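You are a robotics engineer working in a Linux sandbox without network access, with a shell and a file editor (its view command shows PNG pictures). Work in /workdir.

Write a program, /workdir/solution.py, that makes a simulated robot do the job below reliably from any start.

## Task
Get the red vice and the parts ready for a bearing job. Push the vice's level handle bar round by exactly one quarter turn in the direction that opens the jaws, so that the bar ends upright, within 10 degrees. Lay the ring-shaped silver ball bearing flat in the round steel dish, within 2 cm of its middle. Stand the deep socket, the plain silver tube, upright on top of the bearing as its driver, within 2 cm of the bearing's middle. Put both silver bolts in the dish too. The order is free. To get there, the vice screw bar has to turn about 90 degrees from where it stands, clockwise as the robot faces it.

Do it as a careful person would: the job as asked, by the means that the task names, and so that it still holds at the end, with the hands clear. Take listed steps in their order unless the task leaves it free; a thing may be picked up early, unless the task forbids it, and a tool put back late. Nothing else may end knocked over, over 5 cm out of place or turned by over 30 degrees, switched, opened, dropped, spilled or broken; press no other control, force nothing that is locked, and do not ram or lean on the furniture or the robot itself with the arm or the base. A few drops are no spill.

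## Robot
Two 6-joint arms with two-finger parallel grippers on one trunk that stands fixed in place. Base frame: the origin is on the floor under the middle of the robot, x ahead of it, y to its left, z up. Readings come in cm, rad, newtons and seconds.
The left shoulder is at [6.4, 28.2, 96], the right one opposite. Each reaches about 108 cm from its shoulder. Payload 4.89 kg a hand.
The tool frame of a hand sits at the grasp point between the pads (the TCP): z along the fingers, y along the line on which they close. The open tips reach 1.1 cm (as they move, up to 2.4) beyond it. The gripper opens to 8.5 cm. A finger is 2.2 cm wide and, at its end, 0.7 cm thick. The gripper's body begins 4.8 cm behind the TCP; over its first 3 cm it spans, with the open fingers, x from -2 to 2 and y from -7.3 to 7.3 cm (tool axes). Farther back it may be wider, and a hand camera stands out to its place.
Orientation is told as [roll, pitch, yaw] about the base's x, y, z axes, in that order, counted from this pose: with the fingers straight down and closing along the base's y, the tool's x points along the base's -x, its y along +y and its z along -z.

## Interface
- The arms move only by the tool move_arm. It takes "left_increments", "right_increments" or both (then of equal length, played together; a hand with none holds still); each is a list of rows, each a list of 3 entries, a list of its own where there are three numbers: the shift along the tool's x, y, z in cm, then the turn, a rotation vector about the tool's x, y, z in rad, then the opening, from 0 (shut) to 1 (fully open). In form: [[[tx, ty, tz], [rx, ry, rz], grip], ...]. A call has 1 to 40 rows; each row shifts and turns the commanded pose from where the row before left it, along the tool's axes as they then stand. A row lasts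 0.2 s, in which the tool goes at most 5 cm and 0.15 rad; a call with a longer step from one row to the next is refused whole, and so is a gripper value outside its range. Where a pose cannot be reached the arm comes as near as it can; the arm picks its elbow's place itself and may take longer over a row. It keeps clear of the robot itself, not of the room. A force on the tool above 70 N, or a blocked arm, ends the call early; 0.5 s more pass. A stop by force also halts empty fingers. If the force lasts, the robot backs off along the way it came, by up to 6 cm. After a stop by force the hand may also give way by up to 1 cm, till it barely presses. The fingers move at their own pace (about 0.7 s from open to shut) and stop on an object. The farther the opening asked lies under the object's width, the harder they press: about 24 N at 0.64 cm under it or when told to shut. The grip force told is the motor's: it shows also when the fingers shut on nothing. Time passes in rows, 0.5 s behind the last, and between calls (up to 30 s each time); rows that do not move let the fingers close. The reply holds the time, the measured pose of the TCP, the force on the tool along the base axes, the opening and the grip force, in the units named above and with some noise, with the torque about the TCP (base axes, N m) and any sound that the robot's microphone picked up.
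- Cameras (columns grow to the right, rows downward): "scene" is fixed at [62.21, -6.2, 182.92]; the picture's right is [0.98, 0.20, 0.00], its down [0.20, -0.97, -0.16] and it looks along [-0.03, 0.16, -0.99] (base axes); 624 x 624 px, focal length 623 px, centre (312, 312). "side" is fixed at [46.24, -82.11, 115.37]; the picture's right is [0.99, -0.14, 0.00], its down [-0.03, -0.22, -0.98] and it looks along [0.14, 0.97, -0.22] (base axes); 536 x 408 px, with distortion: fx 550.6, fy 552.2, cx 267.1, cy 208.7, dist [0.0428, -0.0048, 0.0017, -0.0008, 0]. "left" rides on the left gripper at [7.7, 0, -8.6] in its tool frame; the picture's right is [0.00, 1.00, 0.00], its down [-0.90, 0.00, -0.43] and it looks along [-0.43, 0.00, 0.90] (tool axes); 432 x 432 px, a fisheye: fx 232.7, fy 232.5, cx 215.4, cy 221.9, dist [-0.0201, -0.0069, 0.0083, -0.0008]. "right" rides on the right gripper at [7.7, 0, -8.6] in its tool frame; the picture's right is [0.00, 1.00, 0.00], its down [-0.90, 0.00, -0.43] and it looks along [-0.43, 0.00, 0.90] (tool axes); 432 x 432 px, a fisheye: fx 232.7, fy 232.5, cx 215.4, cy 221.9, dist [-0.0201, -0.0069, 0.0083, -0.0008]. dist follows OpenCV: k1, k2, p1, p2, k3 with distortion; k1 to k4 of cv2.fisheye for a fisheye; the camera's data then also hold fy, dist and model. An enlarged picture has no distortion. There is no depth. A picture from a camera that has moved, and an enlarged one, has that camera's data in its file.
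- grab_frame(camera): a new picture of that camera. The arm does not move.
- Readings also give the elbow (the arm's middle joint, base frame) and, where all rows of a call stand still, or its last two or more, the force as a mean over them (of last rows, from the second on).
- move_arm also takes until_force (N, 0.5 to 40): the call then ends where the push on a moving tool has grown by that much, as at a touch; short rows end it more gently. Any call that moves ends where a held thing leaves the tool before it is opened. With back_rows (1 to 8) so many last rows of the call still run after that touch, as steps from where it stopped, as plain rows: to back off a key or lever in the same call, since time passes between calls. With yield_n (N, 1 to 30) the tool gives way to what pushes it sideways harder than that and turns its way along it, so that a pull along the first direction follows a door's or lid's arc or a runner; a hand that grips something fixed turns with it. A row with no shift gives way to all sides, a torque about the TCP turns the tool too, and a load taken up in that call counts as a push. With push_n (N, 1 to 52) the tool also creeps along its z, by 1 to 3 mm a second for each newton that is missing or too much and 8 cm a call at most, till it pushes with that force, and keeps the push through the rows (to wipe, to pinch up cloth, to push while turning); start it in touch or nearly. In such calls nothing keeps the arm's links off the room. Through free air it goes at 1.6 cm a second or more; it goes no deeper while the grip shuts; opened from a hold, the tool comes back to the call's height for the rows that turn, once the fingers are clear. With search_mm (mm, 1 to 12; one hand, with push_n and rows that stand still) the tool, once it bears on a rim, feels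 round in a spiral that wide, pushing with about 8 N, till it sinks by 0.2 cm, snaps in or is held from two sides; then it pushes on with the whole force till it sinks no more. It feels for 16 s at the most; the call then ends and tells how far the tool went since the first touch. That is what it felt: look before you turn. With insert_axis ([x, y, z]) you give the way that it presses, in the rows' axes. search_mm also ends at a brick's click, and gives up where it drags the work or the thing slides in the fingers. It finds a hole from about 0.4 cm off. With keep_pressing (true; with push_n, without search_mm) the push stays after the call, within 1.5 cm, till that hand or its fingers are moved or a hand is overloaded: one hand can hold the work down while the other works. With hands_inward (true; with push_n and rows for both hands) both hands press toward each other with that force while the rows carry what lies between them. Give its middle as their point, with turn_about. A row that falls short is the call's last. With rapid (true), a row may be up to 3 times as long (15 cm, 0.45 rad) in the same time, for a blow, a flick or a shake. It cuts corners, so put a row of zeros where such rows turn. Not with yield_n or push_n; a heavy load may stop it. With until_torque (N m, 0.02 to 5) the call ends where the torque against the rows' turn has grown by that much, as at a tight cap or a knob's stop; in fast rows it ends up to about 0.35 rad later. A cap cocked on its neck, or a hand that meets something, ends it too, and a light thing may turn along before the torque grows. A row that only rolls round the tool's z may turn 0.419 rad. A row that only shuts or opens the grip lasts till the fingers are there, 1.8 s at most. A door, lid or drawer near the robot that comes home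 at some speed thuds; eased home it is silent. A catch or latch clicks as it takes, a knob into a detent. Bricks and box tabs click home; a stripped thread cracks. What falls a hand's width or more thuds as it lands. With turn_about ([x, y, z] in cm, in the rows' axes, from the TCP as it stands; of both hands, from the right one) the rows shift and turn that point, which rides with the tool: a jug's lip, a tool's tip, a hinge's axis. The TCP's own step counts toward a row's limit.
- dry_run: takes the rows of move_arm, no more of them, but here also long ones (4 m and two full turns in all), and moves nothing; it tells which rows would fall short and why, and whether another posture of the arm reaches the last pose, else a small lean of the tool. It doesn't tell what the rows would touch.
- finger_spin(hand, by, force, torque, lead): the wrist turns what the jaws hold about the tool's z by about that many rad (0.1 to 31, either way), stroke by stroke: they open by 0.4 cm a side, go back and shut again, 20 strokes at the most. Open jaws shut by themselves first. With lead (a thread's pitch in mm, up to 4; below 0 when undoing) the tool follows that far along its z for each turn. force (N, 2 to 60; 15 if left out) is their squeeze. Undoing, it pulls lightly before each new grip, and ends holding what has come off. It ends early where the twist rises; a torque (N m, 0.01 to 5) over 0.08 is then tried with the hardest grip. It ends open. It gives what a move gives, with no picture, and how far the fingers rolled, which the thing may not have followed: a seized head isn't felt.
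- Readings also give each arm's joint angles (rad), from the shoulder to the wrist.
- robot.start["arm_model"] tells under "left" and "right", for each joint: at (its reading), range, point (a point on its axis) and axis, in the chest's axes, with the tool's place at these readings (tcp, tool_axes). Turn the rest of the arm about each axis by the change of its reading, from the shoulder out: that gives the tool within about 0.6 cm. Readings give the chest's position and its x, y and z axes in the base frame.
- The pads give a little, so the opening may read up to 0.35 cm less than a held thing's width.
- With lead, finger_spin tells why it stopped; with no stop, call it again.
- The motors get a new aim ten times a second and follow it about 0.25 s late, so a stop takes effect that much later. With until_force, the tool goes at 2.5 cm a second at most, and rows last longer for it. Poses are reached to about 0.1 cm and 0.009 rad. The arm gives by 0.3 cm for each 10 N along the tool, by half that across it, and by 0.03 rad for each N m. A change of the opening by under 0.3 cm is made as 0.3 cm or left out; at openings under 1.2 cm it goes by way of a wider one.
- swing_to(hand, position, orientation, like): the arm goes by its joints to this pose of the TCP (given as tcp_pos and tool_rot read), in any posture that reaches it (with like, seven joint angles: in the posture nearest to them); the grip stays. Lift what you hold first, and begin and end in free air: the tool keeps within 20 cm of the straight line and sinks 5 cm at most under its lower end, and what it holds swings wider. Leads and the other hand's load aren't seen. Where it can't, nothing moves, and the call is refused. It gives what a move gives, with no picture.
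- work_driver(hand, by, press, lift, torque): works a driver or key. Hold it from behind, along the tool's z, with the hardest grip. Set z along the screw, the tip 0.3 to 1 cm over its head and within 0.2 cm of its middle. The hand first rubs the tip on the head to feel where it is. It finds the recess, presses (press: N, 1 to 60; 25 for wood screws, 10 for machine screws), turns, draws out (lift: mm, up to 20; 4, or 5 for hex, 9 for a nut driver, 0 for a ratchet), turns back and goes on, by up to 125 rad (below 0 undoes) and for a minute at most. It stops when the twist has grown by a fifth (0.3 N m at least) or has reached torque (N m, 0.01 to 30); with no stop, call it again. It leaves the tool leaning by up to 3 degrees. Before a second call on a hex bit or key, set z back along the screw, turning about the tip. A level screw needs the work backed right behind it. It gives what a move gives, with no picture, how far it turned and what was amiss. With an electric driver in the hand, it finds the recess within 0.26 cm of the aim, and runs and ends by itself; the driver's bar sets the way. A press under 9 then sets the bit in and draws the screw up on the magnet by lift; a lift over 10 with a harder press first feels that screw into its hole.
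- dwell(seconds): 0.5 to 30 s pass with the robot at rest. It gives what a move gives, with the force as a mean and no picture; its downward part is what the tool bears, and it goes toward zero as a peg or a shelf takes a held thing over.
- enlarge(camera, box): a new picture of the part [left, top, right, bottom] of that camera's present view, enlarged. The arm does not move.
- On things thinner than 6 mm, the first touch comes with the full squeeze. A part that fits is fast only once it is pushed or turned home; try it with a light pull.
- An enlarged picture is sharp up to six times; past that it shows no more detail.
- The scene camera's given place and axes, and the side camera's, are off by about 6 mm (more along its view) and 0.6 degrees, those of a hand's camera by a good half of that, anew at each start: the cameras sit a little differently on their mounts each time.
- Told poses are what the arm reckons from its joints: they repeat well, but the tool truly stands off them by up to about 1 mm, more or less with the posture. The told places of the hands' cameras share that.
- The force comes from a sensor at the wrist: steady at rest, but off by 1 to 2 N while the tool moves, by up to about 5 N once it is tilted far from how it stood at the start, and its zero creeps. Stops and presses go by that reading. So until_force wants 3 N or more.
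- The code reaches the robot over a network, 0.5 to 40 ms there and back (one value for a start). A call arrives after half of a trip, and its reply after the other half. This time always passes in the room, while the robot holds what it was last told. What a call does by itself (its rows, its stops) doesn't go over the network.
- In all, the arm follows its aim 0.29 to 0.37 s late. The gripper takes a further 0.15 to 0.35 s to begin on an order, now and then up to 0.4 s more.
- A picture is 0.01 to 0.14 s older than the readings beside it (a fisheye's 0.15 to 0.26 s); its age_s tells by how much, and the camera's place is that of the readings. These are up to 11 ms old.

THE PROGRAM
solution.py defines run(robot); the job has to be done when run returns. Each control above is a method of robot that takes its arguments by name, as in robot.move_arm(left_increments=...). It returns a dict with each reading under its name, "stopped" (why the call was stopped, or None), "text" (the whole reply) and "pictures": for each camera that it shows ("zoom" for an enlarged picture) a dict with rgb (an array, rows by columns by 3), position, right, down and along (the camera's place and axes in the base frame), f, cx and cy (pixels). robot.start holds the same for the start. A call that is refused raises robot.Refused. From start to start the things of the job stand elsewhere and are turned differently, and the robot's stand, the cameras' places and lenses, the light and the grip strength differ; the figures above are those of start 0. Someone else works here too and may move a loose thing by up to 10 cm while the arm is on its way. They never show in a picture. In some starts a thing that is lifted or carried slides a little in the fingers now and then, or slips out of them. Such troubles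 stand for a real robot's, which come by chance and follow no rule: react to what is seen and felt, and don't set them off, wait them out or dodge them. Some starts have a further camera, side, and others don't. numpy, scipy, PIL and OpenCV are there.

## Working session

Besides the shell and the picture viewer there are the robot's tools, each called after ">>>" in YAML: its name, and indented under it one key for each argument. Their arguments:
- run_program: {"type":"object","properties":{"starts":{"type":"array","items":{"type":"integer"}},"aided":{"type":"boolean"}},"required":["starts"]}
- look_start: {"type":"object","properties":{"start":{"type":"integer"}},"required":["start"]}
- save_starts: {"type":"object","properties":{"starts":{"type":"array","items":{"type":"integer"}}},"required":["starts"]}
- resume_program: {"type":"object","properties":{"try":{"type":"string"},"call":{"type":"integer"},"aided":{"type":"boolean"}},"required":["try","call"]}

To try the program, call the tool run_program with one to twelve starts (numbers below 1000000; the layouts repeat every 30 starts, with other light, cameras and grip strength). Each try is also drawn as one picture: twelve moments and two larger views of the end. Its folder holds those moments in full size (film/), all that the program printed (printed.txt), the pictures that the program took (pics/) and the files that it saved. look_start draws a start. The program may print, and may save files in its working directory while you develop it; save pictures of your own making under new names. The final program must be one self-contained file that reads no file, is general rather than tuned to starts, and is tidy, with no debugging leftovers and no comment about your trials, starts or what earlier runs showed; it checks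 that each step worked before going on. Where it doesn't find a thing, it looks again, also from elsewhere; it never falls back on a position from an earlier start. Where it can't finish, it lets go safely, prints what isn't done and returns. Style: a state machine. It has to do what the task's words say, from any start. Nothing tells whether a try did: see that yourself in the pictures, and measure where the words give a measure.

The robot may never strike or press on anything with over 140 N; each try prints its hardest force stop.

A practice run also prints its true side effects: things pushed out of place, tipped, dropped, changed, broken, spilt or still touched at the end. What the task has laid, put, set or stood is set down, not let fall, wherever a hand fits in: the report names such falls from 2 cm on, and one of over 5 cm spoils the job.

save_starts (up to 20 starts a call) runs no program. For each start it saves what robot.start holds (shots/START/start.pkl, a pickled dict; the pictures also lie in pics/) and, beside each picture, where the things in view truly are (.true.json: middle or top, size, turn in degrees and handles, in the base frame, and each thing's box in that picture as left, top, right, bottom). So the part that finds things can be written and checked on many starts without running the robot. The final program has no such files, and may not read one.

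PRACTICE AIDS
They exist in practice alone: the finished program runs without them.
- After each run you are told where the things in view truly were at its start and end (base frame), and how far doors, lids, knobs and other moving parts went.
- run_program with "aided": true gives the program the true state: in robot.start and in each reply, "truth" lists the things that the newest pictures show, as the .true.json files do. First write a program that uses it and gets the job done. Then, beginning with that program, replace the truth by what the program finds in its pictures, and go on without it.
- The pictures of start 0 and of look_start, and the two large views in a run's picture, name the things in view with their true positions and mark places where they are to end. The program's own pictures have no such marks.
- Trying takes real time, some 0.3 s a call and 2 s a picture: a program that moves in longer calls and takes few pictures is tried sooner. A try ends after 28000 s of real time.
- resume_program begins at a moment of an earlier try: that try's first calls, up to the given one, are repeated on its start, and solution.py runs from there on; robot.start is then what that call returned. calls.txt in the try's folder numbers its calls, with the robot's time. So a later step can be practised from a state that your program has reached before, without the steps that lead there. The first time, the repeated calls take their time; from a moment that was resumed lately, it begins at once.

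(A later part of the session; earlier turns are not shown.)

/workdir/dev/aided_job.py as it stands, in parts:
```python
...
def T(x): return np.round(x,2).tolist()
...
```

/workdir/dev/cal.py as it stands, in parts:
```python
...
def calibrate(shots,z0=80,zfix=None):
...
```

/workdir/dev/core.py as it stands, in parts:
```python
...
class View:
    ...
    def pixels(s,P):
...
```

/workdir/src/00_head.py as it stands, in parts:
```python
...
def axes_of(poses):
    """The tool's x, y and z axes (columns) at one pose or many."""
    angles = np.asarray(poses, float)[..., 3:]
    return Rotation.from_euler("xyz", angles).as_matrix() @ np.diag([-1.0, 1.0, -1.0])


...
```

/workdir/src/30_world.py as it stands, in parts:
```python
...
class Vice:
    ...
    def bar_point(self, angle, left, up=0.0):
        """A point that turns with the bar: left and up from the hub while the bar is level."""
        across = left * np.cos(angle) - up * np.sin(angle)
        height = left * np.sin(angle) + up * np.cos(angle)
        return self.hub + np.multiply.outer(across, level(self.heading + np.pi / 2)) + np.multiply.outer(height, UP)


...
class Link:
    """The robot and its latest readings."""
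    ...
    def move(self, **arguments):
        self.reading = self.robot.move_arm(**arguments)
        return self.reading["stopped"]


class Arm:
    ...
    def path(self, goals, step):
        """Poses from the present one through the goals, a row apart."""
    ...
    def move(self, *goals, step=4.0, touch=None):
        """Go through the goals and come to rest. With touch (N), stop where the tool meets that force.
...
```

```bash
cd /workdir && cat dev/core.py dev/cal.py dev/show.py dev/mont.py dev/t3.py
```

```text
import numpy as np, cv2, pickle, time
from scipy.spatial.transform import Rotation
DOWN=np.diag([-1.,1,-1])
def axes_of(pose):
    return Rotation.from_euler('xyz',np.asarray(pose,float)[...,3:]).as_matrix()@DOWN
class View:
    def __init__(s,pic,fix=np.zeros(6)):
        s.pic=pic; s.rgb=pic['rgb']
        told=np.array([pic['right'],pic['down'],pic['along']],float)
        s.position=pic['position']+fix[:3]@told
        s.axes=Rotation.from_rotvec(fix[3:]).as_matrix().T@told
    def pixels(s,P):
        pic=s.pic; d=(np.asarray(P,float)-s.position)@s.axes.T; x,y,z=d[...,0],d[...,1],d[...,2]
        if pic.get('model')=='fisheye':
            r=np.hypot(x,y)+1e-12; t=np.arctan2(r,z); k=pic['dist']; td=t*(1+k[0]*t**2+k[1]*t**4+k[2]*t**6+k[3]*t**8)
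            x,y=td*x/r,td*y/r
        else:
            x,y=x/z,y/z
            if pic.get('model')=='radial':
                k1,k2,p1,p2,k3=pic['dist']; r2=x*x+y*y; a=1+k1*r2+k2*r2**2+k3*r2**3
                x,y=x*a+2*p1*x*y+p2*(r2+2*x*x),y*a+p1*(r2+2*y*y)+2*p2*x*y
        return np.stack([pic['f']*x+pic['cx']-.5,pic.get('fy',pic['f'])*y+pic['cy']-.5],-1)
class Rig:
    def __init__(s,robot):
        s.r=robot; s.last=robot.start; s.g={'left':1.,'right':1.}; s.log=[]
    def pose(s,h):
        p=np.array(s.last[h+'_tcp_pos']+s.last[h+'_tool_rot'])
        q=s.last[h+'_joint angles']; sd=1 if h=='left' else -1
        y=sd*(q[6]-q[0]); p[5]+=2*np.pi*np.round((y-p[5])/(2*np.pi)); return p
    def go(s,h,*goals,g=None,step=4.5,rest=2,say=False,**kw):
        if g is not None: s.g[h]=g
        P=[s.pose(h)]
        for goal in goals:
            goal=np.array(goal,float); d=goal-P[-1]
            n=int(max(1,np.ceil(np.linalg.norm(d[:3])/step),np.ceil(np.abs(d[3:]).sum()/0.14)))
            P+=list(np.linspace(P[-1],goal,n+1)[1:])
        P+=[P[-1]]*rest
        P=np.array(P); R=axes_of(P)
        rows=[[(R[i].T@(P[i+1,:3]-P[i,:3])).tolist(),Rotation.from_matrix(R[i].T@R[i+1]).as_rotvec().tolist(),s.g[h]] for i in range(len(P)-1)]
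        for k in range(0,len(rows),40):
            s.last=s.r.move_arm(**{h+'_increments':rows[k:k+40]},**kw)
            if s.last['stopped']: break
        err=np.abs(s.pose(h)-P[-1])
        if say or s.last['stopped'] or err[:3].max()>0.3:
            print(h,np.round(P[-1],2).tolist(),'got',s.last[h+'_tcp_pos'],s.last[h+'_tool_rot'],'w',s.last[h+'_width'],'F',s.last[h+'_force'],s.last['stopped'])
        return s.last
    def keep(s,name,r):
        pic=list(r['pictures'].values())[0]
        s.log.append(dict(name=name,pic=pic,truth=r.get('truth'),read={k:v for k,v in s.last.items() if k not in('pictures','truth','text','arm_model')})); return pic
    def save(s): pickle.dump(s.log,open('log.pkl','wb'))
    def grab(s,cam,name): return s.keep(name,s.r.grab_frame(camera=cam))
    def now(s,cam):
        pic=dict(s.r.start['pictures'][cam])
        if cam in('left','right'):
            p0=np.array(s.r.start[cam+'_tcp_pos']+s.r.start[cam+'_tool_rot']); p1=s.pose(cam); T=axes_of(p1)@axes_of(p0).T
            pic['position']=p1[:3]+T@(pic['position']-p0[:3])
            for k in('right','down','along'): pic[k]=T@pic[k]
        return View(pic)
    def zoom(s,cam,P,rad,name):
        v=s.now(cam); a=np.linspace(0,2*np.pi,16); uv=v.pixels(np.array(P)+rad*np.c_[np.cos(a),np.sin(a),0*a])
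        H,W=v.rgb.shape[:2]; lo=np.clip(uv.min(0),0,[W,H]); hi=np.clip(uv.max(0),0,[W,H])
        if min(hi-lo)<8: return None
        return s.keep(name,s.r.enlarge(camera=cam,box=[int(lo[0]),int(lo[1]),int(hi[0]),int(hi[1])]))
import sys,glob; sys.path.insert(0,'dev')
from core import *
from mont import *
from scipy.optimize import least_squares
def ortho(v,x0,y0,w,h,z,s):
    X,Y=np.meshgrid(x0+np.arange(int(w*s))/s,y0+np.arange(int(h*s))/s)
    uv=v.pixels(np.stack([X,Y,np.full_like(X,z)],-1)).astype(np.float32)
    H,W=v.rgb.shape[:2]
    ok=(uv[...,0]>1)&(uv[...,0]<W-2)&(uv[...,1]>1)&(uv[...,1]<H-2)
    return cv2.remap(v.rgb,uv[...,0],uv[...,1],cv2.INTER_LINEAR),ok
def hit(v,rays,z):
    d=rays@v.axes; return v.position+d*((z-v.position[2])/d[:,2])[:,None]
sift=cv2.SIFT_create(contrastThreshold=0.02,edgeThreshold=10)
def feats(v,z,s=8):
    im,ok=ortho(v,55,-40,60,85,z,s)
    g=np.log(im.astype(np.float32).sum(2)+10); g=cv2.GaussianBlur(g,(0,0),1)-cv2.GaussianBlur(g,(0,0),12)
    g=np.clip(128+500*g,0,255).astype(np.uint8)
    ok=cv2.erode(ok.astype(np.uint8),np.ones((9,9)))
    kp=sift.detect(g,ok); kp=list({k.pt:k for k in kp}.values())
    for k in kp: k.angle=0
    kp,de=sift.compute(g,kp)
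    if de is None: return np.zeros((0,3)),np.zeros((0,3)),np.zeros((0,128),np.float32)
    P=np.array([[55+(k.pt[0]-.25)/s,-40+(k.pt[1]-.25)/s,z] for k in kp])
    return P,(P-v.position)@v.axes.T,de
def calibrate(shots,z0=80,zfix=None):
    F=[feats(View(p),z0) for c,p in shots]; M=[]
    for i in range(len(F)):
        for j in range(i):
            if shots[i][0]==shots[j][0]=='scene' or min(len(F[i][0]),len(F[j][0]))<5: continue
            m=[(a.queryIdx,a.trainIdx) for a,b in cv2.BFMatcher().knnMatch(F[i][2],F[j][2],2) if a.distance<0.7*b.distance]
            if not m: continue
            a,b=np.array(m).T; k=np.linalg.norm(F[i][0][a]-F[j][0][b],axis=1)<6
            if k.any(): M.append((i,j,F[i][1][a[k]],F[j][1][b[k]]))
    names=['left','right','scene']
    sig=np.r_[[.3]*3,[.005]*3,[.3]*3,[.005]*3,[.6]*3,[.01]*3]
    def gaps(x):
        V=[View(p,x[6*names.index(c):][:6]) for c,p in shots]
        return np.concatenate([(hit(V[i],a,x[18])-hit(V[j],b,x[18]))[:,:2] for i,j,a,b in M])
    x=np.r_[np.zeros(18),z0]
    for scale in (2,1,.5,.25,.12,.08,.08):
        w=1/(1+(np.linalg.norm(gaps(x),axis=1)/scale)**2)
        x=least_squares(lambda x:np.r_[(gaps(x)*w[:,None]).ravel()/0.2,x[:18]/sig,0 if zfix is None else (x[18]-zfix)/.02],x,x_scale=np.r_[sig,1],max_nfev=2).x
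    e=np.linalg.norm(gaps(x),axis=1)
    return {n:x[6*k:6*k+6] for k,n in enumerate(names)},x[18],e,M
if __name__=='__main__':
  for d in sorted(glob.glob('runs/00[45]_*')):
    L=pickle.load(open(d+'/log.pkl','rb')); t=time.time()
    shots=[('scene' if 'tile' in l['name'] else l['name'][4:-1],l['pic']) for l in L if l['name'][:4] in('tile','cal_')]
    fix,z,e,M=calibrate(shots)
    print(d,'z %.2f'%z,len(e),(e<.15).sum(),'med %.3f'%np.median(e[e<.3]),'t %.1f'%(time.time()-t),[np.round(f[:3],2).tolist() for f in fix.values()])
    fix,z,e,M=calibrate(shots,zfix=80)
    pickle.dump(fix,open(d+'/fix.pkl','wb'))
import sys; sys.path.insert(0,'dev')
from mont import *
d=sys.argv[1]; keys=sys.argv[2].split(','); cols=int(sys.argv[3]); size=int(sys.argv[4])
ims=[];names=[]
for dd in d.split(','):
    for i,l in enumerate(pickle.load(open(f'runs/{dd}/log.pkl','rb'))):
        if any(k==l['name'] or k==str(i) or (k.endswith('*') and l['name'].startswith(k[:-1])) for k in keys): ims.append(l['pic']['rgb']); names.append((i,l['name']))
print(names); mont(ims,'dev/a.png',cols,size)
import sys,pickle,numpy as np
from PIL import Image
def mont(ims,out,cols=3,size=None):
    ims=[Image.fromarray(i) if isinstance(i,np.ndarray) else (Image.open(i).convert('RGB') if isinstance(i,str) else i) for i in ims]
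    if size: ims=[i.resize((int(i.width*size/max(i.size)),int(i.height*size/max(i.size))),Image.LANCZOS) for i in ims]
    w=max(i.width for i in ims);h=max(i.height for i in ims)
    M=Image.new('RGB',(w*min(cols,len(ims)),h*((len(ims)+cols-1)//cols)))
    for k,i in enumerate(ims): M.paste(i,((k%cols)*w,(k//cols)*h))
    M.save(out)
import sys,json; sys.path.insert(0,'.')
from solution import *
class Rb: pass
for st in map(int,sys.argv[1:]):
    r=Rb(); r.start=pickle.load(open(f'shots/{st}/start.pkl','rb')); tr={}
    for c in r.start['pictures']:
        for t in json.load(open(f'shots/{st}/pics/000_{c}.true.json'))['things']: tr[t['name'],tuple(t['centre'])]=t
    r.start['truth']=list(tr.values()); j=AJob(r); w=j.w; w.parts=j.parts(r.start['truth']); t0=time.time(); out=[]
    for part in w.of_kind('bolt')+w.of_kind('bearing')+w.of_kind('socket'):
        for k in range(3):
            m=j.pl.plan(part,True)
            if m is None: out.append(part.kind+' NONE'); break
            w.parts.remove(part); part=m.hold.part_at(m.place); w.parts.append(part)
            out.append('%s %s%s %s>%s c%.1f'%(part.kind[:3],m.arm.name[0],'D' if m.to_dish else 'b',np.degrees(m.grasp[3:5]).round().astype(int).tolist(),int(np.degrees(m.place[3]).round()),m.cost)+(' r%.1f'%apart(part.centre,w.dish) if m.to_dish else ''))
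            if m.to_dish: break
    print(st,'%.0fs'%(time.time()-t0),' | '.join(out),flush=True)
```

```bash
cd /workdir && cat runs/006_start0/printed.txt | cut -c1-330; cat runs/006_start0/calls.txt | head -60 | cut -c1-200; cat shots/0/pics/000_scene.true.json | head -c 3000
```

```text
   left bar [53.89, 6.0, 88.17, 0.0, -1.13, 0.0] err [-0.04, 0.02, 0.04, 0.01, -0.01, -0.01] w 0.0 F [1.5, 1.6, -0.9] 
   left push [53.89, 5.78, 85.06, 0.0, -1.13, 0.0] err [0.05, -0.04, 0.03, -0.01, -0.0, 0.0] w 0.0 F [1.6, 0.5, 1.1] 
[('vice screw bar', 15.9, [55.0, 12.0, 84.6]), ('vice jaw', 0.03, [62.4, 12.0, 87.0])]
   left push [53.89, 5.98, 83.45, 0.0, -1.13, 0.0] err [0.01, -0.02, 0.01, 0.0, 0.01, -0.0] w 0.0 F [2.3, 1.1, 1.1] 
   left push [53.89, 6.59, 81.95, 0.0, -1.13, 0.0] err [0.01, 0.01, 0.03, 0.01, -0.01, -0.0] w 0.0 F [3.1, -0.2, 0.8] 
[('vice screw bar', 47.5, [54.9, 12.0, 84.6]), ('vice jaw', 0.08, [62.4, 12.0, 87.0])]
   left push [53.89, 7.57, 80.65, 0.0, -1.13, 0.0] err [-0.04, 0.04, -0.09, 0.0, 0.0, -0.0] w 0.0 F [1.7, 1.2, 0.6] 
   left push [53.89, 8.85, 79.65, 0.0, -1.13, 0.0] err [0.06, 0.02, 0.03, -0.02, 0.0, 0.02] w 0.0 F [1.8, -0.2, 0.4] 
   left push [53.89, 10.35, 79.02, 0.0, -1.13, 0.0] err [-0.03, -0.06, -0.02, 0.0, 0.0, -0.0] w 0.0 F [0.9, -0.3, -0.6] 
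[('vice screw bar', 91.0, [54.8, 12.0, 84.6]), ('vice jaw', 0.15, [62.3, 12.0, 87.0])]
   survey [('ng race', [68.1, -7.2, 80.6], 40.0, 0, [80.0, 81.2]), ('ts dish', [83.2, 12.7, 82.1], 3.0, 0, [80.0, 84.2]), (' socket', [67.8, -16.7, 83.0], -99.0, 0, [80.0, 86.0]), ('bolt', [83.9, -11.2, 80.9], 125.0, 0, [80.0, 81.7]), ('bolt', [90.3, -2.1, 80.9], 108.0, 0, [80.0, 81.7])]
move bolt right dish [83.87, -11.15, 82.85, 0.0, -0.17, 2.18] 2.7 [85.94, 11.73, 83.38, -0.21, -0.17, 1.21] cost 1.8 t 8.8
   right go via z 102.0 [83.87, -11.15, 89.85, 0.0, -0.17, 2.18] err [0.06, -0.24, -0.16, 0.0, 0.01, -0.01] w 2.68 F [-1.3, 0.1, 1.0] 
   right down [83.87, -11.15, 82.85, 0.0, -0.17, 2.18] err [0.09, -0.05, 0.07, 0.0, -0.0, 0.0] w 2.68 F [-1.0, 1.1, 1.0] 
   right shut [83.87, -11.15, 82.85, 0.0, -0.17, 2.18] err [0.09, -0.04, 0.08, 0.0, -0.0, 0.0] w 0.0 F [-0.9, 0.8, 1.0] 
   finger force 19.8
   right lift [83.87, -11.15, 85.85, 0.0, -0.17, 2.18] err [-0.03, 0.04, -0.05, 0.0, -0.0, 0.0] w 0.0 F [-0.5, 0.9, 0.1] 
   LOST [('ng race', [68.1, -7.2, 80.6], 40.0, 0, [80.0, 81.2]), ('ts dish', [83.2, 12.7, 82.1], 3.0, 0, [80.0, 84.2]), (' socket', [67.8, -16.7, 83.0], -99.0, 0, [80.0, 86.0]), ('bolt', [89.6, -18.2, 80.9], 125.0, 0, [80.0, 81.7]), ('bolt', [90.3, -2.1, 80.9], 108.0, 0, [80.0, 81.7])]
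   right go via z 99.9 [50.01, -41.99, 114.0, 0.0, 0.0, 0.0] err [0.18, -0.05, 0.19, 0.0, 0.0, 0.0] w 4.01 F [0.2, 0.4, 0.7] 
   survey [('ng race', [68.1, -7.2, 80.6], 40.0, 0, [80.0, 81.2]), ('ts dish', [83.2, 12.7, 82.1], 3.0, 0, [80.0, 84.2]), (' socket', [67.8, -16.7, 83.0], -99.0, 0, [80.0, 86.0]), ('bolt', [89.6, -18.2, 80.9], 125.0, 0, [80.0, 81.7]), ('bolt', [90.3, -2.1, 80.9], 108.0, 0, [80.0, 81.7])]
move bolt right dish [89.57, -18.15, 82.85, 0.0, -0.17, 2.18] 2.7 [85.94, 11.73, 83.38, -0.21, -0.17, 1.21] cost 1.9 t 6.9
   right go via z 102.0 [89.57, -18.15, 89.85, 0.0, -0.17, 2.18] err [0.07, -0.16, -0.06, -0.0, 0.0, -0.0] w 2.68 F [-1.1, 0.2, 0.5] 
   right down [89.57, -18.15, 82.85, 0.0, -0.17, 2.18] err [-0.08, 0.01, 0.05, -0.0, 0.0, 0.0] w 2.68 F [-0.9, 0.2, 0.8] 
   right shut [89.57, -18.15, 82.85, 0.0, -0.17, 2.18] err [-0.07, 0.01, 0.09, 0.0, -0.0, 0.0] w 0.97 F [-0.6, 0.9, 1.2] 
   finger force 23.4
   right lift [89.57, -18.15, 85.85, 0.0, -0.17, 2.18] err [0.0, 0.01, -0.05, -0.0, 0.0, 0.0] w 0.97 F [-0.8, 1.0, -0.6] 
   right go via z 88.1 [85.94, 11.73, 90.38, -0.21, -0.17, 1.21] err [0.06, -0.01, 0.13, 0.0, -0.01, -0.0] w 0.97 F [1.5, -0.3, -0.3] 
   expect [86.35, 11.53, 88.6]
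   inhand [('ng race', [68.1, -7.2, 80.6], 40.0, 0, [80.0, 81.2]), ('ts dish', [83.2, 12.7, 82.1], 3.0, 0, [80.0, 84.2]), (' socket', [67.8, -16.7, 83.0], -99.0, 0, [80.0, 86.0]), ('bolt', [86.4, 11.5, 88.4], 65.0, 11, [87.4, 89.5]), ('bolt', [90.3, -2.1, 80.9], 108.0, 0, [80.0, 81.7])]
   right set [85.94, 11.73, 83.38, -0.21, -0.17, 1.21] err [0.03, 0.03, 0.98, -0.0, 0.0, -0.0] w 0.97 F [1.7, 0.8, 1.4] stopped in row 5 (right hand): the force on the tool changed by as much as was asked; the commanded pose now lies on the row's line, as far along as the tool got
   right open [85.94, 11.73, 83.38, -0.21, -0.17, 1.21] err [0.04, 0.03, 0.98, -0.0, 0.0, -0.0] w 1.84 F [1.1, 0.7, 0.2] 
Traceback (most recent call last):
  File "solution.py", line 701, in run
    try: j.run()
         ~~~~~^^
  File "solution.py", line 698, in run
    s.go(a,a.park,m.part.width+RELEASE_PLAY)
    ~~~~^^^^^^^^^^^^^^^^^^^^^^^^^^^^^^^^^^^^
  File "solution.py", line 638, in go
    st=arm.move(*r,step=step); s.say(arm,'go via z %.1f'%r[1][2],goal,st); return st
TypeError: <run_path>.Arm.move() argument after * must be an iterable, not NoneType
1 2.2 s move_arm
2 4.2 s move_arm
3 7.1 s move_arm
4 7.1 s grab_frame
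5 10.7 s move_arm
6 10.7 s grab_frame
7 16.6 s move_arm
8 16.6 s grab_frame
9 20.0 s move_arm
10 22.9 s move_arm
11 22.9 s grab_frame
12 26.5 s move_arm
13 26.5 s grab_frame
14 32.4 s move_arm
15 32.4 s grab_frame
16 35.8 s move_arm
17 35.8 s enlarge
18 35.8 s enlarge
19 35.9 s enlarge
20 35.9 s enlarge
21 35.9 s enlarge
22 35.9 s enlarge
23 38.2 s move_arm
24 41.6 s move_arm
25 41.6 s grab_frame
26 43.6 s move_arm
27 46.1 s move_arm
28 46.1 s grab_frame
29 47.9 s move_arm
30 49.8 s move_arm
31 49.8 s grab_frame
32 51.6 s move_arm
33 53.5 s move_arm
34 55.3 s move_arm
35 55.3 s grab_frame
36 56.6 s move_arm
37 56.6 s grab_frame
38 60.6 s move_arm
39 60.6 s grab_frame
40 60.6 s enlarge
41 71.9 s move_arm
42 77.3 s move_arm
43 77.3 s enlarge
44 81.2 s move_arm
45 83.2 s move_arm
46 84.9 s move_arm
47 84.9 s grab_frame
48 86.9 s move_arm
49 92.3 s move_arm
50 92.3 s grab_frame
51 92.4 s enlarge
52 101.1 s move_arm
53 106.6 s move_arm
54 106.6 s enlarge
55 110.4 s move_arm
56 112.4 s move_arm
57 114.1 s move_arm
58 117.9 s move_arm
59 117.9 s enlarge
60 117.9 s grab_frame
{"time_s": 0.0, "things": [{"name": "vice screw bar", "centre": [55.0, 12.0, 84.6], "handles": [[54.8, 12.0, 84.6]], "moves": "turns", "axis": [1.0, 0.0, 0.0], "pivot": [56.6, 12.0, 84.6], "now": 0.0, "shut_open": [0.0, 200.0], "box": [274, 233, 302, 334]}, {"name": "ball bearing race", "centre": [68.1, -7.2, 80.6], "size": [4.0, 3.9, 1.2], "yaw": 40.0, "tilt": 0, "foot_top_z": [80.0, 81.2], "box": [332, 407, 357, 432]}, {"name": "steel parts dish", "centre": [83.2, 12.7, 82.1], "size": [15.0, 14.6, 4.2], "yaw": 3.0, "tilt": 0, "foot_top_z": [80.0, 84.2], "box": [416, 270, 510, 363]}, {"name": "deep socket", "centre": [67.8, -16.7, 83.0], "size": [2.5, 2.5, 6.0], "yaw": -99.0, "tilt": 0, "foot_top_z": [80.0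, 86.0], "box": [323, 470, 340, 491]}, {"name": "bolt", "centre": [83.9, -11.2, 80.9], "size": [5.8, 2.0, 1.7], "yaw": 125.0, "tilt": 0, "foot_top_z": [80.0, 81.7], "box": [426, 447, 449, 484]}, {"name": "bolt", "centre": [90.3, -2.1, 80.9], "size": [5.8, 2.0, 1.7], "yaw": 108.0, "tilt": 0, "foot_top_z": [80.0, 81.7], "box": [479, 399, 495, 435]}, {"name": "bench grinder plug", "centre": [64.9, 29.5, 88.5], "size": [3.6, 4.0, 4.3], "yaw": 90.0, "tilt": 90, "foot_top_z": [86.5, 90.5], "box": [370, 171, 390, 201]}, {"name": "vice jaw", "centre": [62.5, 12.0, 87.0], "moves": "slides", "axis": [-1.0, 0.0, 0.0], "now": 0.0, "shut_open": [0.0, 8.0], "box": [295, 234, 413, 332]}, {"name": "bench grinder cord", "centre": [71.3, 33.9, 81.2], "corners": [[66.4, 29.3, 81.3], [77.5, 41.5, 82.0], [77.5, 41.5, 82.0], [65.9, 29.6, 84.1]], "top_z": 85.5, "box": [375, 146, 457, 205]}, {"name": "bench grinder wheels", "centre": [83.0, 50.0, 92.5], "moves": "turns", "axis": [-1.0, 0.0, 0.0], "pivot": [83.0, 50.0, 92.5], "now": 0.0, "shut_open": [0.0, 180.0], "box": [583, 41, 616, 103]}]}
```

View /workdir/start0/pics/000_scene.png

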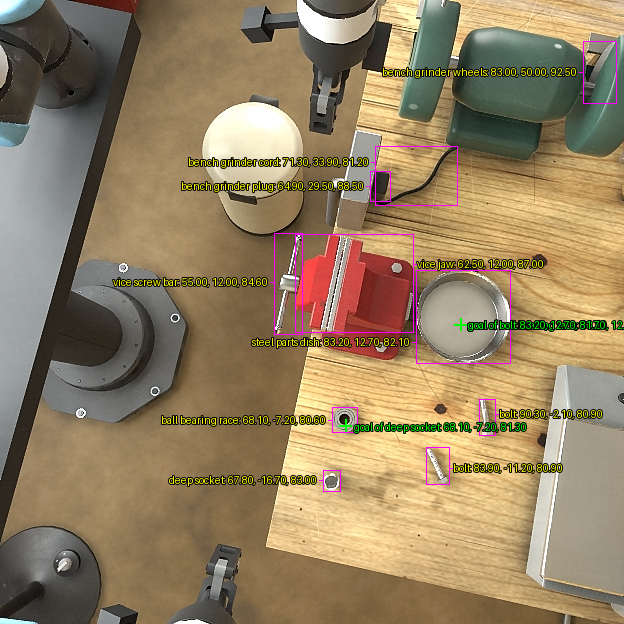

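```bash
cd /workdir && python3 dev/show.py 006_start0 'scene_dish,over_dish,over_dishz,after_dishz,held_bolt,hover_bolt' 4 432; cat dev/meas.py | head -40
```

```text
[(18, 'scene_dish'), (19, 'hover_bolt'), (22, 'scene_dish'), (23, 'hover_bolt'), (24, 'held_bolt'), (25, 'over_dish'), (26, 'over_dishz'), (27, 'after_dishz')]
import sys; sys.path.insert(0,'dev')
from base import *
from mont import *
def rect(pic,o,ex,ey,xr,yr,s=24,grid=1):
    xs=np.arange(xr[0],xr[1],1/s); ys=np.arange(yr[0],yr[1],1/s)
    X,Y=np.meshgrid(xs,ys); P=np.array(o)+X[...,None]*np.array(ex)+Y[...,None]*np.array(ey)
    uv=proj(pic,P).astype(np.float32); im=cv2.remap(pic['rgb'],uv[...,0],uv[...,1],cv2.INTER_LINEAR)
    im=(255*(im/255.)**0.7).astype(np.uint8)
    if grid:
      for x in range(int(xr[0]),int(xr[1])+1,grid):
        for y in range(int(yr[0]),int(yr[1])+1,grid):
            cv2.circle(im,(int((x-xr[0])*s),int((y-yr[0])*s)),2 if (x%5==0 and y%5==0) else 1,(0,255,255) if x and y else (255,0,255),-1)
      for x in range(int(xr[0]),int(xr[1])+1):
        if x%5==0: cv2.putText(im,str(x),(int((x-xr[0])*s),12),0,0.45,(255,255,0),1)
      for y in range(int(yr[0]),int(yr[1])+1):
        if y%5==0: cv2.putText(im,str(y),(2,int((y-yr[0])*s)),0,0.45,(255,255,0),1)
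    return im
if __name__=='__main__':
    L=dict(pickle.load(open('runs/003_start0/log.pkl','rb')))
    g=lambda n:list(L[n]['pictures'].values())[0]
    ims=[]
    R=rpy([0,0,1.391]); o=np.array([55,-35,97.])
    for n in ['side_grip90_1','side_grip90_0.3','side_grip90_0']:
        ims.append(rect(g(n),o+R[:,0]*1.1,-R[:,1],R[:,2],(-9,9),(-15,4)))
    R=rpy([0,0,0])
    ims.append(rect(g('side_grip0'),[55,-35,94],R[:,0],R[:,2],(-7,11),(-16,3)))
    ims.append(rect(g('side_vice'),[0,12-3,0],[1,0,0],[0,0,-1],(52,78),(-97,-78),s=16))
    ims.append(rect(g('sc_vice'),[0,0,84.6],[1,0,0],[0,-1,0],(51,78),(-22,-2),s=16))
    mont(ims,'dev/a.png',3)
```

View /workdir/dev/a.png

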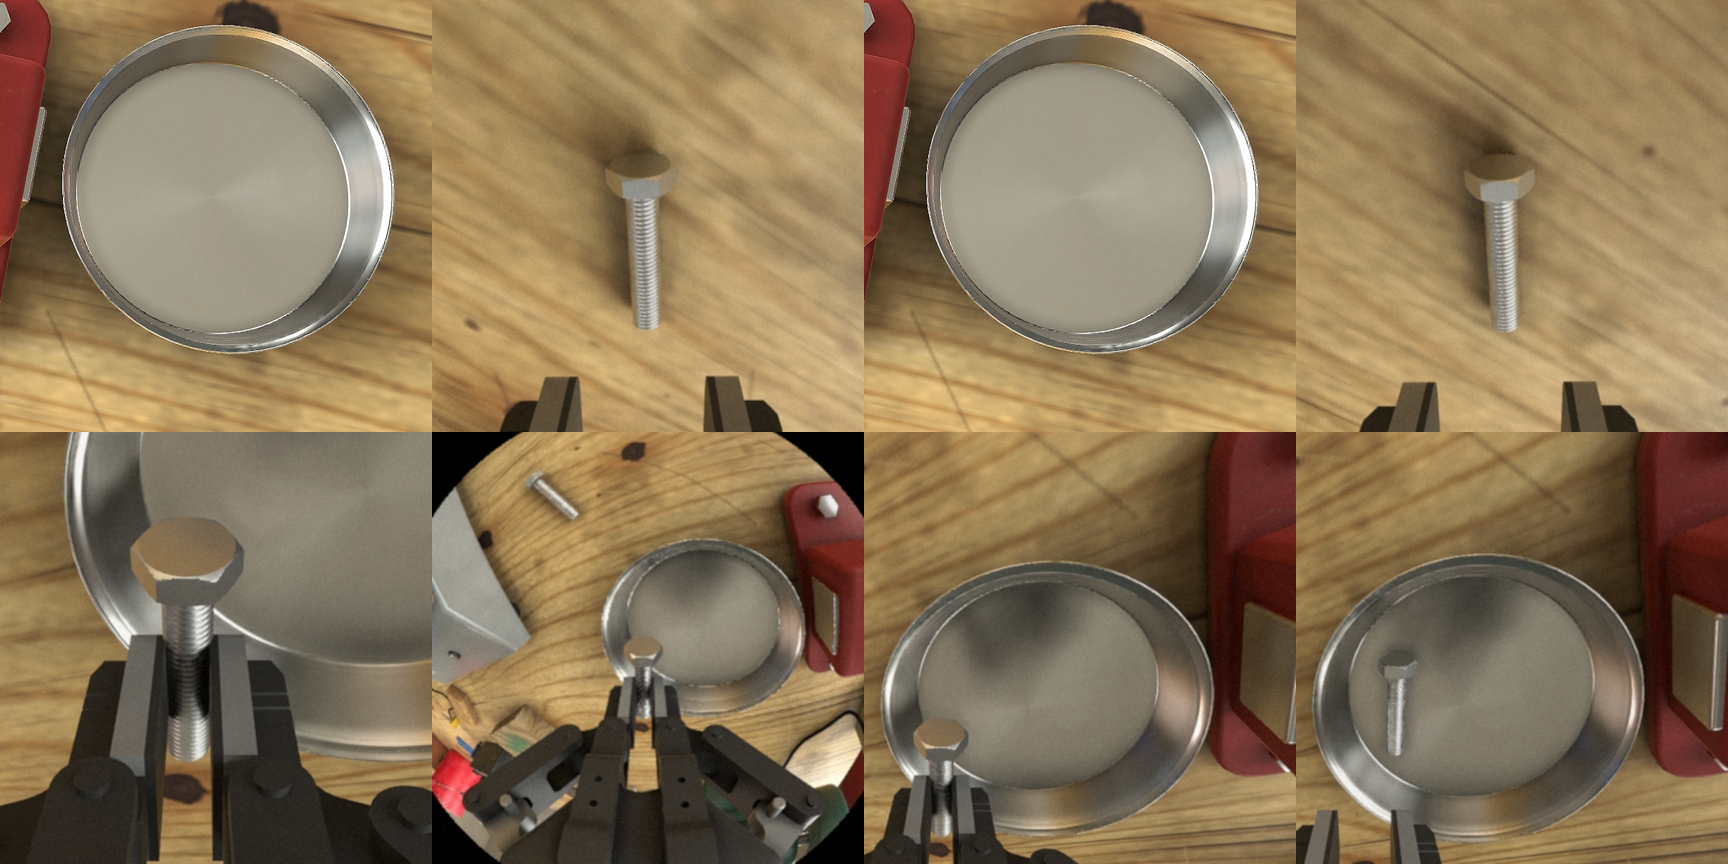

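```bash
cd /workdir && cat > dev/t4.py <<'EOF'
import sys; sys.path.insert(0,'dev')
from cal import *
L=pickle.load(open('runs/006_start0/log.pkl','rb'))
shots=[('scene' if 'tile' in l['name'] else l['name'][4:-1],l['pic']) for l in L if l['name'][:4] in('tile','cal_')]
fix,z,e,M=calibrate(shots); print(z)
fix,z,e,M=calibrate(shots,zfix=80)
V=[View(L[22]['pic'],fix['scene']),View(L[26]['pic'],fix['right']),View(L[27]['pic'],fix['right'])]
a=np.linspace(0,2*np.pi,200)
def prof(v,c,r,z):
    g=cv2.GaussianBlur(v.rgb.astype(np.float32).mean(2),(0,0),0.7)
    def s(r):
        uv=v.pixels(np.c_[c[0]+r*np.cos(a),c[1]+r*np.sin(a),0*a+z]).astype(np.float32)
        return cv2.remap(g,uv[None,:,0],uv[None,:,1],cv2.INTER_LINEAR)[0]
    return np.minimum(abs(s(r+.05)-s(r-.05)),15).mean()
for name,rs,zs in(('floor',np.arange(5.4,6.8,.05),np.arange(80,82.2,.1)),('rim',np.arange(7,7.8,.05),np.arange(83.4,84.6,.1))):
    S=np.array([[[prof(v,(83.2,12.7),r,z) for v in V] for r in rs] for z in zs]); T=S.sum(2)
    for k in np.argsort(-T.ravel())[:6]:
        i,j=np.unravel_index(k,T.shape); print(name,'z %.2f r %.2f'%(zs[i],rs[j]),S[i,j].round(1))
for l in L[24:]: print(l['name'],[(t['name'],t['centre'],t.get('foot_top_z'),t.get('tilt')) for t in l['truth'] if t['name']=='bolt'])
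print([(l['name'],l['read']['stopped'],l['read']['left_tcp_pos'],l['read']['left_tool_rot']) for l in L if 'bar' in l['name']])
EOF
python3 dev/t4.py
```

```text
79.81353127634115
floor z 81.20 r 6.50 [ 8.9 10.1 10.9]
floor z 81.30 r 6.45 [ 7.6 10.7 11.3]
floor z 81.10 r 6.45 [ 7.9  9.9 11.3]
floor z 81.30 r 6.40 [ 7.6 10.1 11.2]
floor z 81.20 r 6.45 [ 7.6 10.4 10.7]
floor z 81.30 r 6.50 [ 8.7  9.8 10.1]
rim z 84.20 r 7.55 [ 9.1 11.3 12.2]
rim z 84.40 r 7.35 [10.9 10.2 10.8]
rim z 84.10 r 7.60 [ 8.1 11.4 12.2]
rim z 84.10 r 7.65 [ 7.4 11.4 12.9]
rim z 84.20 r 7.60 [ 8.1 11.7 11.7]
rim z 84.30 r 7.55 [ 9.1 11.3 11.1]
held_bolt [('bolt', [86.4, 11.5, 88.4], [87.4, 89.5], 11), ('bolt', [90.3, -2.1, 80.9], [80.0, 81.7], 0)]
over_dish [('bolt', [86.4, 11.5, 88.4], [87.4, 89.5], 11), ('bolt', [90.3, -2.1, 80.9], [80.0, 81.7], 0)]
over_dishz [('bolt', [86.4, 11.5, 88.4], [87.4, 89.5], 11), ('bolt', [90.3, -2.1, 80.9], [80.0, 81.7], 0)]
after_dishz [('bolt', [86.5, 11.4, 82.3], [81.4, 83.1], 0), ('bolt', [90.3, -2.1, 80.9], [80.0, 81.7], 0)]
[('bar0', None, [44.9, 12.0, 93.64], [-0.007, -0.899, 0.007]), ('bar1', None, [46.97, 9.45, 82.25], [0.005, -1.142, -0.014])]
```

```bash
cd /workdir && cat src/00_head.py src/30_world.py > solution.py && cat >> solution.py <<'EOF'

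def run(robot):
    st=dict(robot.start)
    r=robot.move_arm(left_increments=[[[0,0,0],[0,0,0],0]])
    print(r['text'][:900])
    class Fake: pass
    link=Link(robot); link.reading=r
    a=Arm.__new__(Arm); a.link=link; a.name='left'; a.side=1; a.grip=0.0
    v=Vice(np.array([54.8,12,84.6]),0.0); pitch=-np.radians(65)
    def pp(angle,back=0,off=0):
        pose=np.r_[0,0,0,0,pitch,v.heading]; z=axes_of(pose)[:,2]
        pose[:3]=v.bar_point(angle,-6.0,1.65+off)+z*(1.4-2.4-back); return pose
    look=np.r_[v.hub+[-10,0,9],0,-0.9,0]
    print(a.path([pp(np.pi/2,0,1),pp(np.pi/2,8,1),look],4).round(2))
    print(a.move(pp(np.pi/2,0,1),pp(np.pi/2,8,1),look)); print(link.reading['text'][:1200])
EOF
```

```text
(no output)
```

>>> resume_program:
  try: "006_start0"
  call: 35

```text
start 0: the program ran to its end; ended at 57 s after 2 calls; force stops 0; side effects: none; picture: runs/007_start0/film.png
truly, at the start (base frame, cm): vice screw bar middle [55.0, 12.0, 84.6], turned to 0.0 degrees (shut 0.0, open 200.0); ball bearing race middle [68.1, -7.2, 80.6], turned 40.0 degrees; steel parts dish middle [83.2, 12.7, 82.1], turned 3.0 degrees; deep socket middle [67.8, -16.7, 83.0], turned -99.0 degrees; bolt middle [83.9, -11.2, 80.9], turned 125.0 degrees; bolt middle [90.3, -2.1, 80.9], turned 108.0 degrees; bench grinder plug middle [64.9, 29.5, 88.5], turned 90.0 degrees; vice jaw middle [62.5, 12.0, 87.0], slid to 0.0 (shut 0.0, open 8.0); bench grinder cord middle [71.3, 33.9, 81.2]; bench grinder wheels middle [83.0, 50.0, 92.5], turned to 0.0 degrees (shut 0.0, open 180.0)
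truly, at the end (base frame, cm): vice screw bar middle [54.8, 12.0, 84.6], turned to 91.0 degrees (shut 0.0, open 200.0); ball bearing race middle [68.1, -7.2, 80.6], turned 40.0 degrees; steel parts dish middle [83.2, 12.7, 82.1], turned 3.0 degrees; deep socket middle [67.8, -16.7, 83.0], turned -99.0 degrees; bolt middle [83.9, -11.2, 80.9], turned 125.0 degrees; bolt middle [90.3, -2.1, 80.9], turned 108.0 degrees; vice jaw middle [62.3, 12.0, 87.0], slid to 0.15 (shut 0.0, open 8.0); bench grinder plug middle [64.9, 29.5, 88.5], turned 90.0 degrees; bench grinder cord middle [71.3, 33.9, 81.2]
truly, parts that move: vice screw bar turns from 0 (shut) to 200 (open) degrees: 0 at the start, 0 to 91 on the way, 91 at the end; vice jaw slides from 0 (shut) to 80 (open) mm: 0 at the start, 0 to 1.5 on the way, 1.5 at the end; bench grinder wheels turns from 0 (shut) to 180 (open) degrees: 0 at the start, 0 to 0 on the way, 0 at the end; shop scale tare button slides from 0 (shut) to 2 (open) mm: -0 at the start, -0 to -0 on the way, -0 at the end
time_s: 56.2
left_tcp_pos: [53.86, 10.3, 79.03]
left_tool_rot: [0.003, -1.131, -0.002]
left_force: [1.3, 0.1, -0.6]
left_mean force: [1.31, 0.07, -0.59]
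left_torque: [-0.06, -0.05, -0.09]
left_width: 0.0
left_finger_force: 19.7
left_joint angles: [0.552, 0.979, 0.0, 2.197, 4.243, 2.066, 0.257]
left_elbow: [35.69, 22.89, 119.69]
right_tcp_pos: [50.16, -41.96, 114.04]
right_tool_rot: [0.004, -0.002, 0.0]
right_force: [0.0, 0.1, 0.4]
right_mean force: [0.12, 0.25, 0.42]
right_torque: [-0.01, 0.0, 0.0]
right_width: 8.51
right_finger_force: 0.1
right_joint angles: [-0.309, -0.169, 0.0, 1.731, 1.562, 1.567, -0.309]
right_elbow: [-0.6, -39.12, 137.89]
left joints allow a turn about the tool's z of: [3.316, -2.793]
chest position: [0.01, 0.01, 96.0]
chest axes: [[1.0, 0.0, 0.0], [0.0, 1.0, 0.0], [0.0, 0.0, 1.0]]
[[53.86 10.3  79.03  0.   -1.13 -0.  ]
 [53.89  9.35 79.02  0.   -1.13  0.  ]
 [50.27  9.35 80.71  0.   -1.13  0.  ]
 [46.64  9.35 82.4   0.   -1.13  0.  ]
 [46.03 10.23 86.14  0.   -1.06  0.  ]
 [45.41 11.12 89.87  0.   -0.98  0.  ]
 [44.8  12.   93.6   0.   -0.9   0.  ]]
None
time_s: 57.4
left_tcp_pos: [46.93, 9.39, 82.2]
left_tool_rot: [0.005, -1.141, -0.012]
left_force: [1.9, 1.3, -1.4]
left_torque: [-0.08, -0.15, -0.15]
left_width: 0.0
left_finger_force: 19.2
left_joint angles: [0.679, 0.89, 0.0, 2.327, 4.259, 2.171, 0.318]
left_elbow: [31.29, 20.71, 122.71]
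left hand out of reach, approached as far as the arm can: row 3 (row 3: the arm would meet the robot's body; short by 0.4 cm and 0.0 rad)
right_tcp_pos: [50.15, -41.95, 114.05]
right_tool_rot: [0.004, -0.002, 0.0]
right_force: [0.0, -0.1, 0.5]
right_torque: [0.02, 0.01, 0.0]
right_width: 8.51
right_finger_force: 0.0
right_joint angles: [-0.309, -0.169, 0.0, 1.731, 1.562, 1.567, -0.309]
right_elbow: [-0.61, -39.21, 137.89]
left joints allow a turn about the tool's z of: [3.316, -2.618]
chest position: [-0.0, 0.01, 96.0]
chest axes: [[1.0, 0.0, 0.0001], [0.0, 1.0, 0.0], [-0.0001, 0.0, 1.0]]
```

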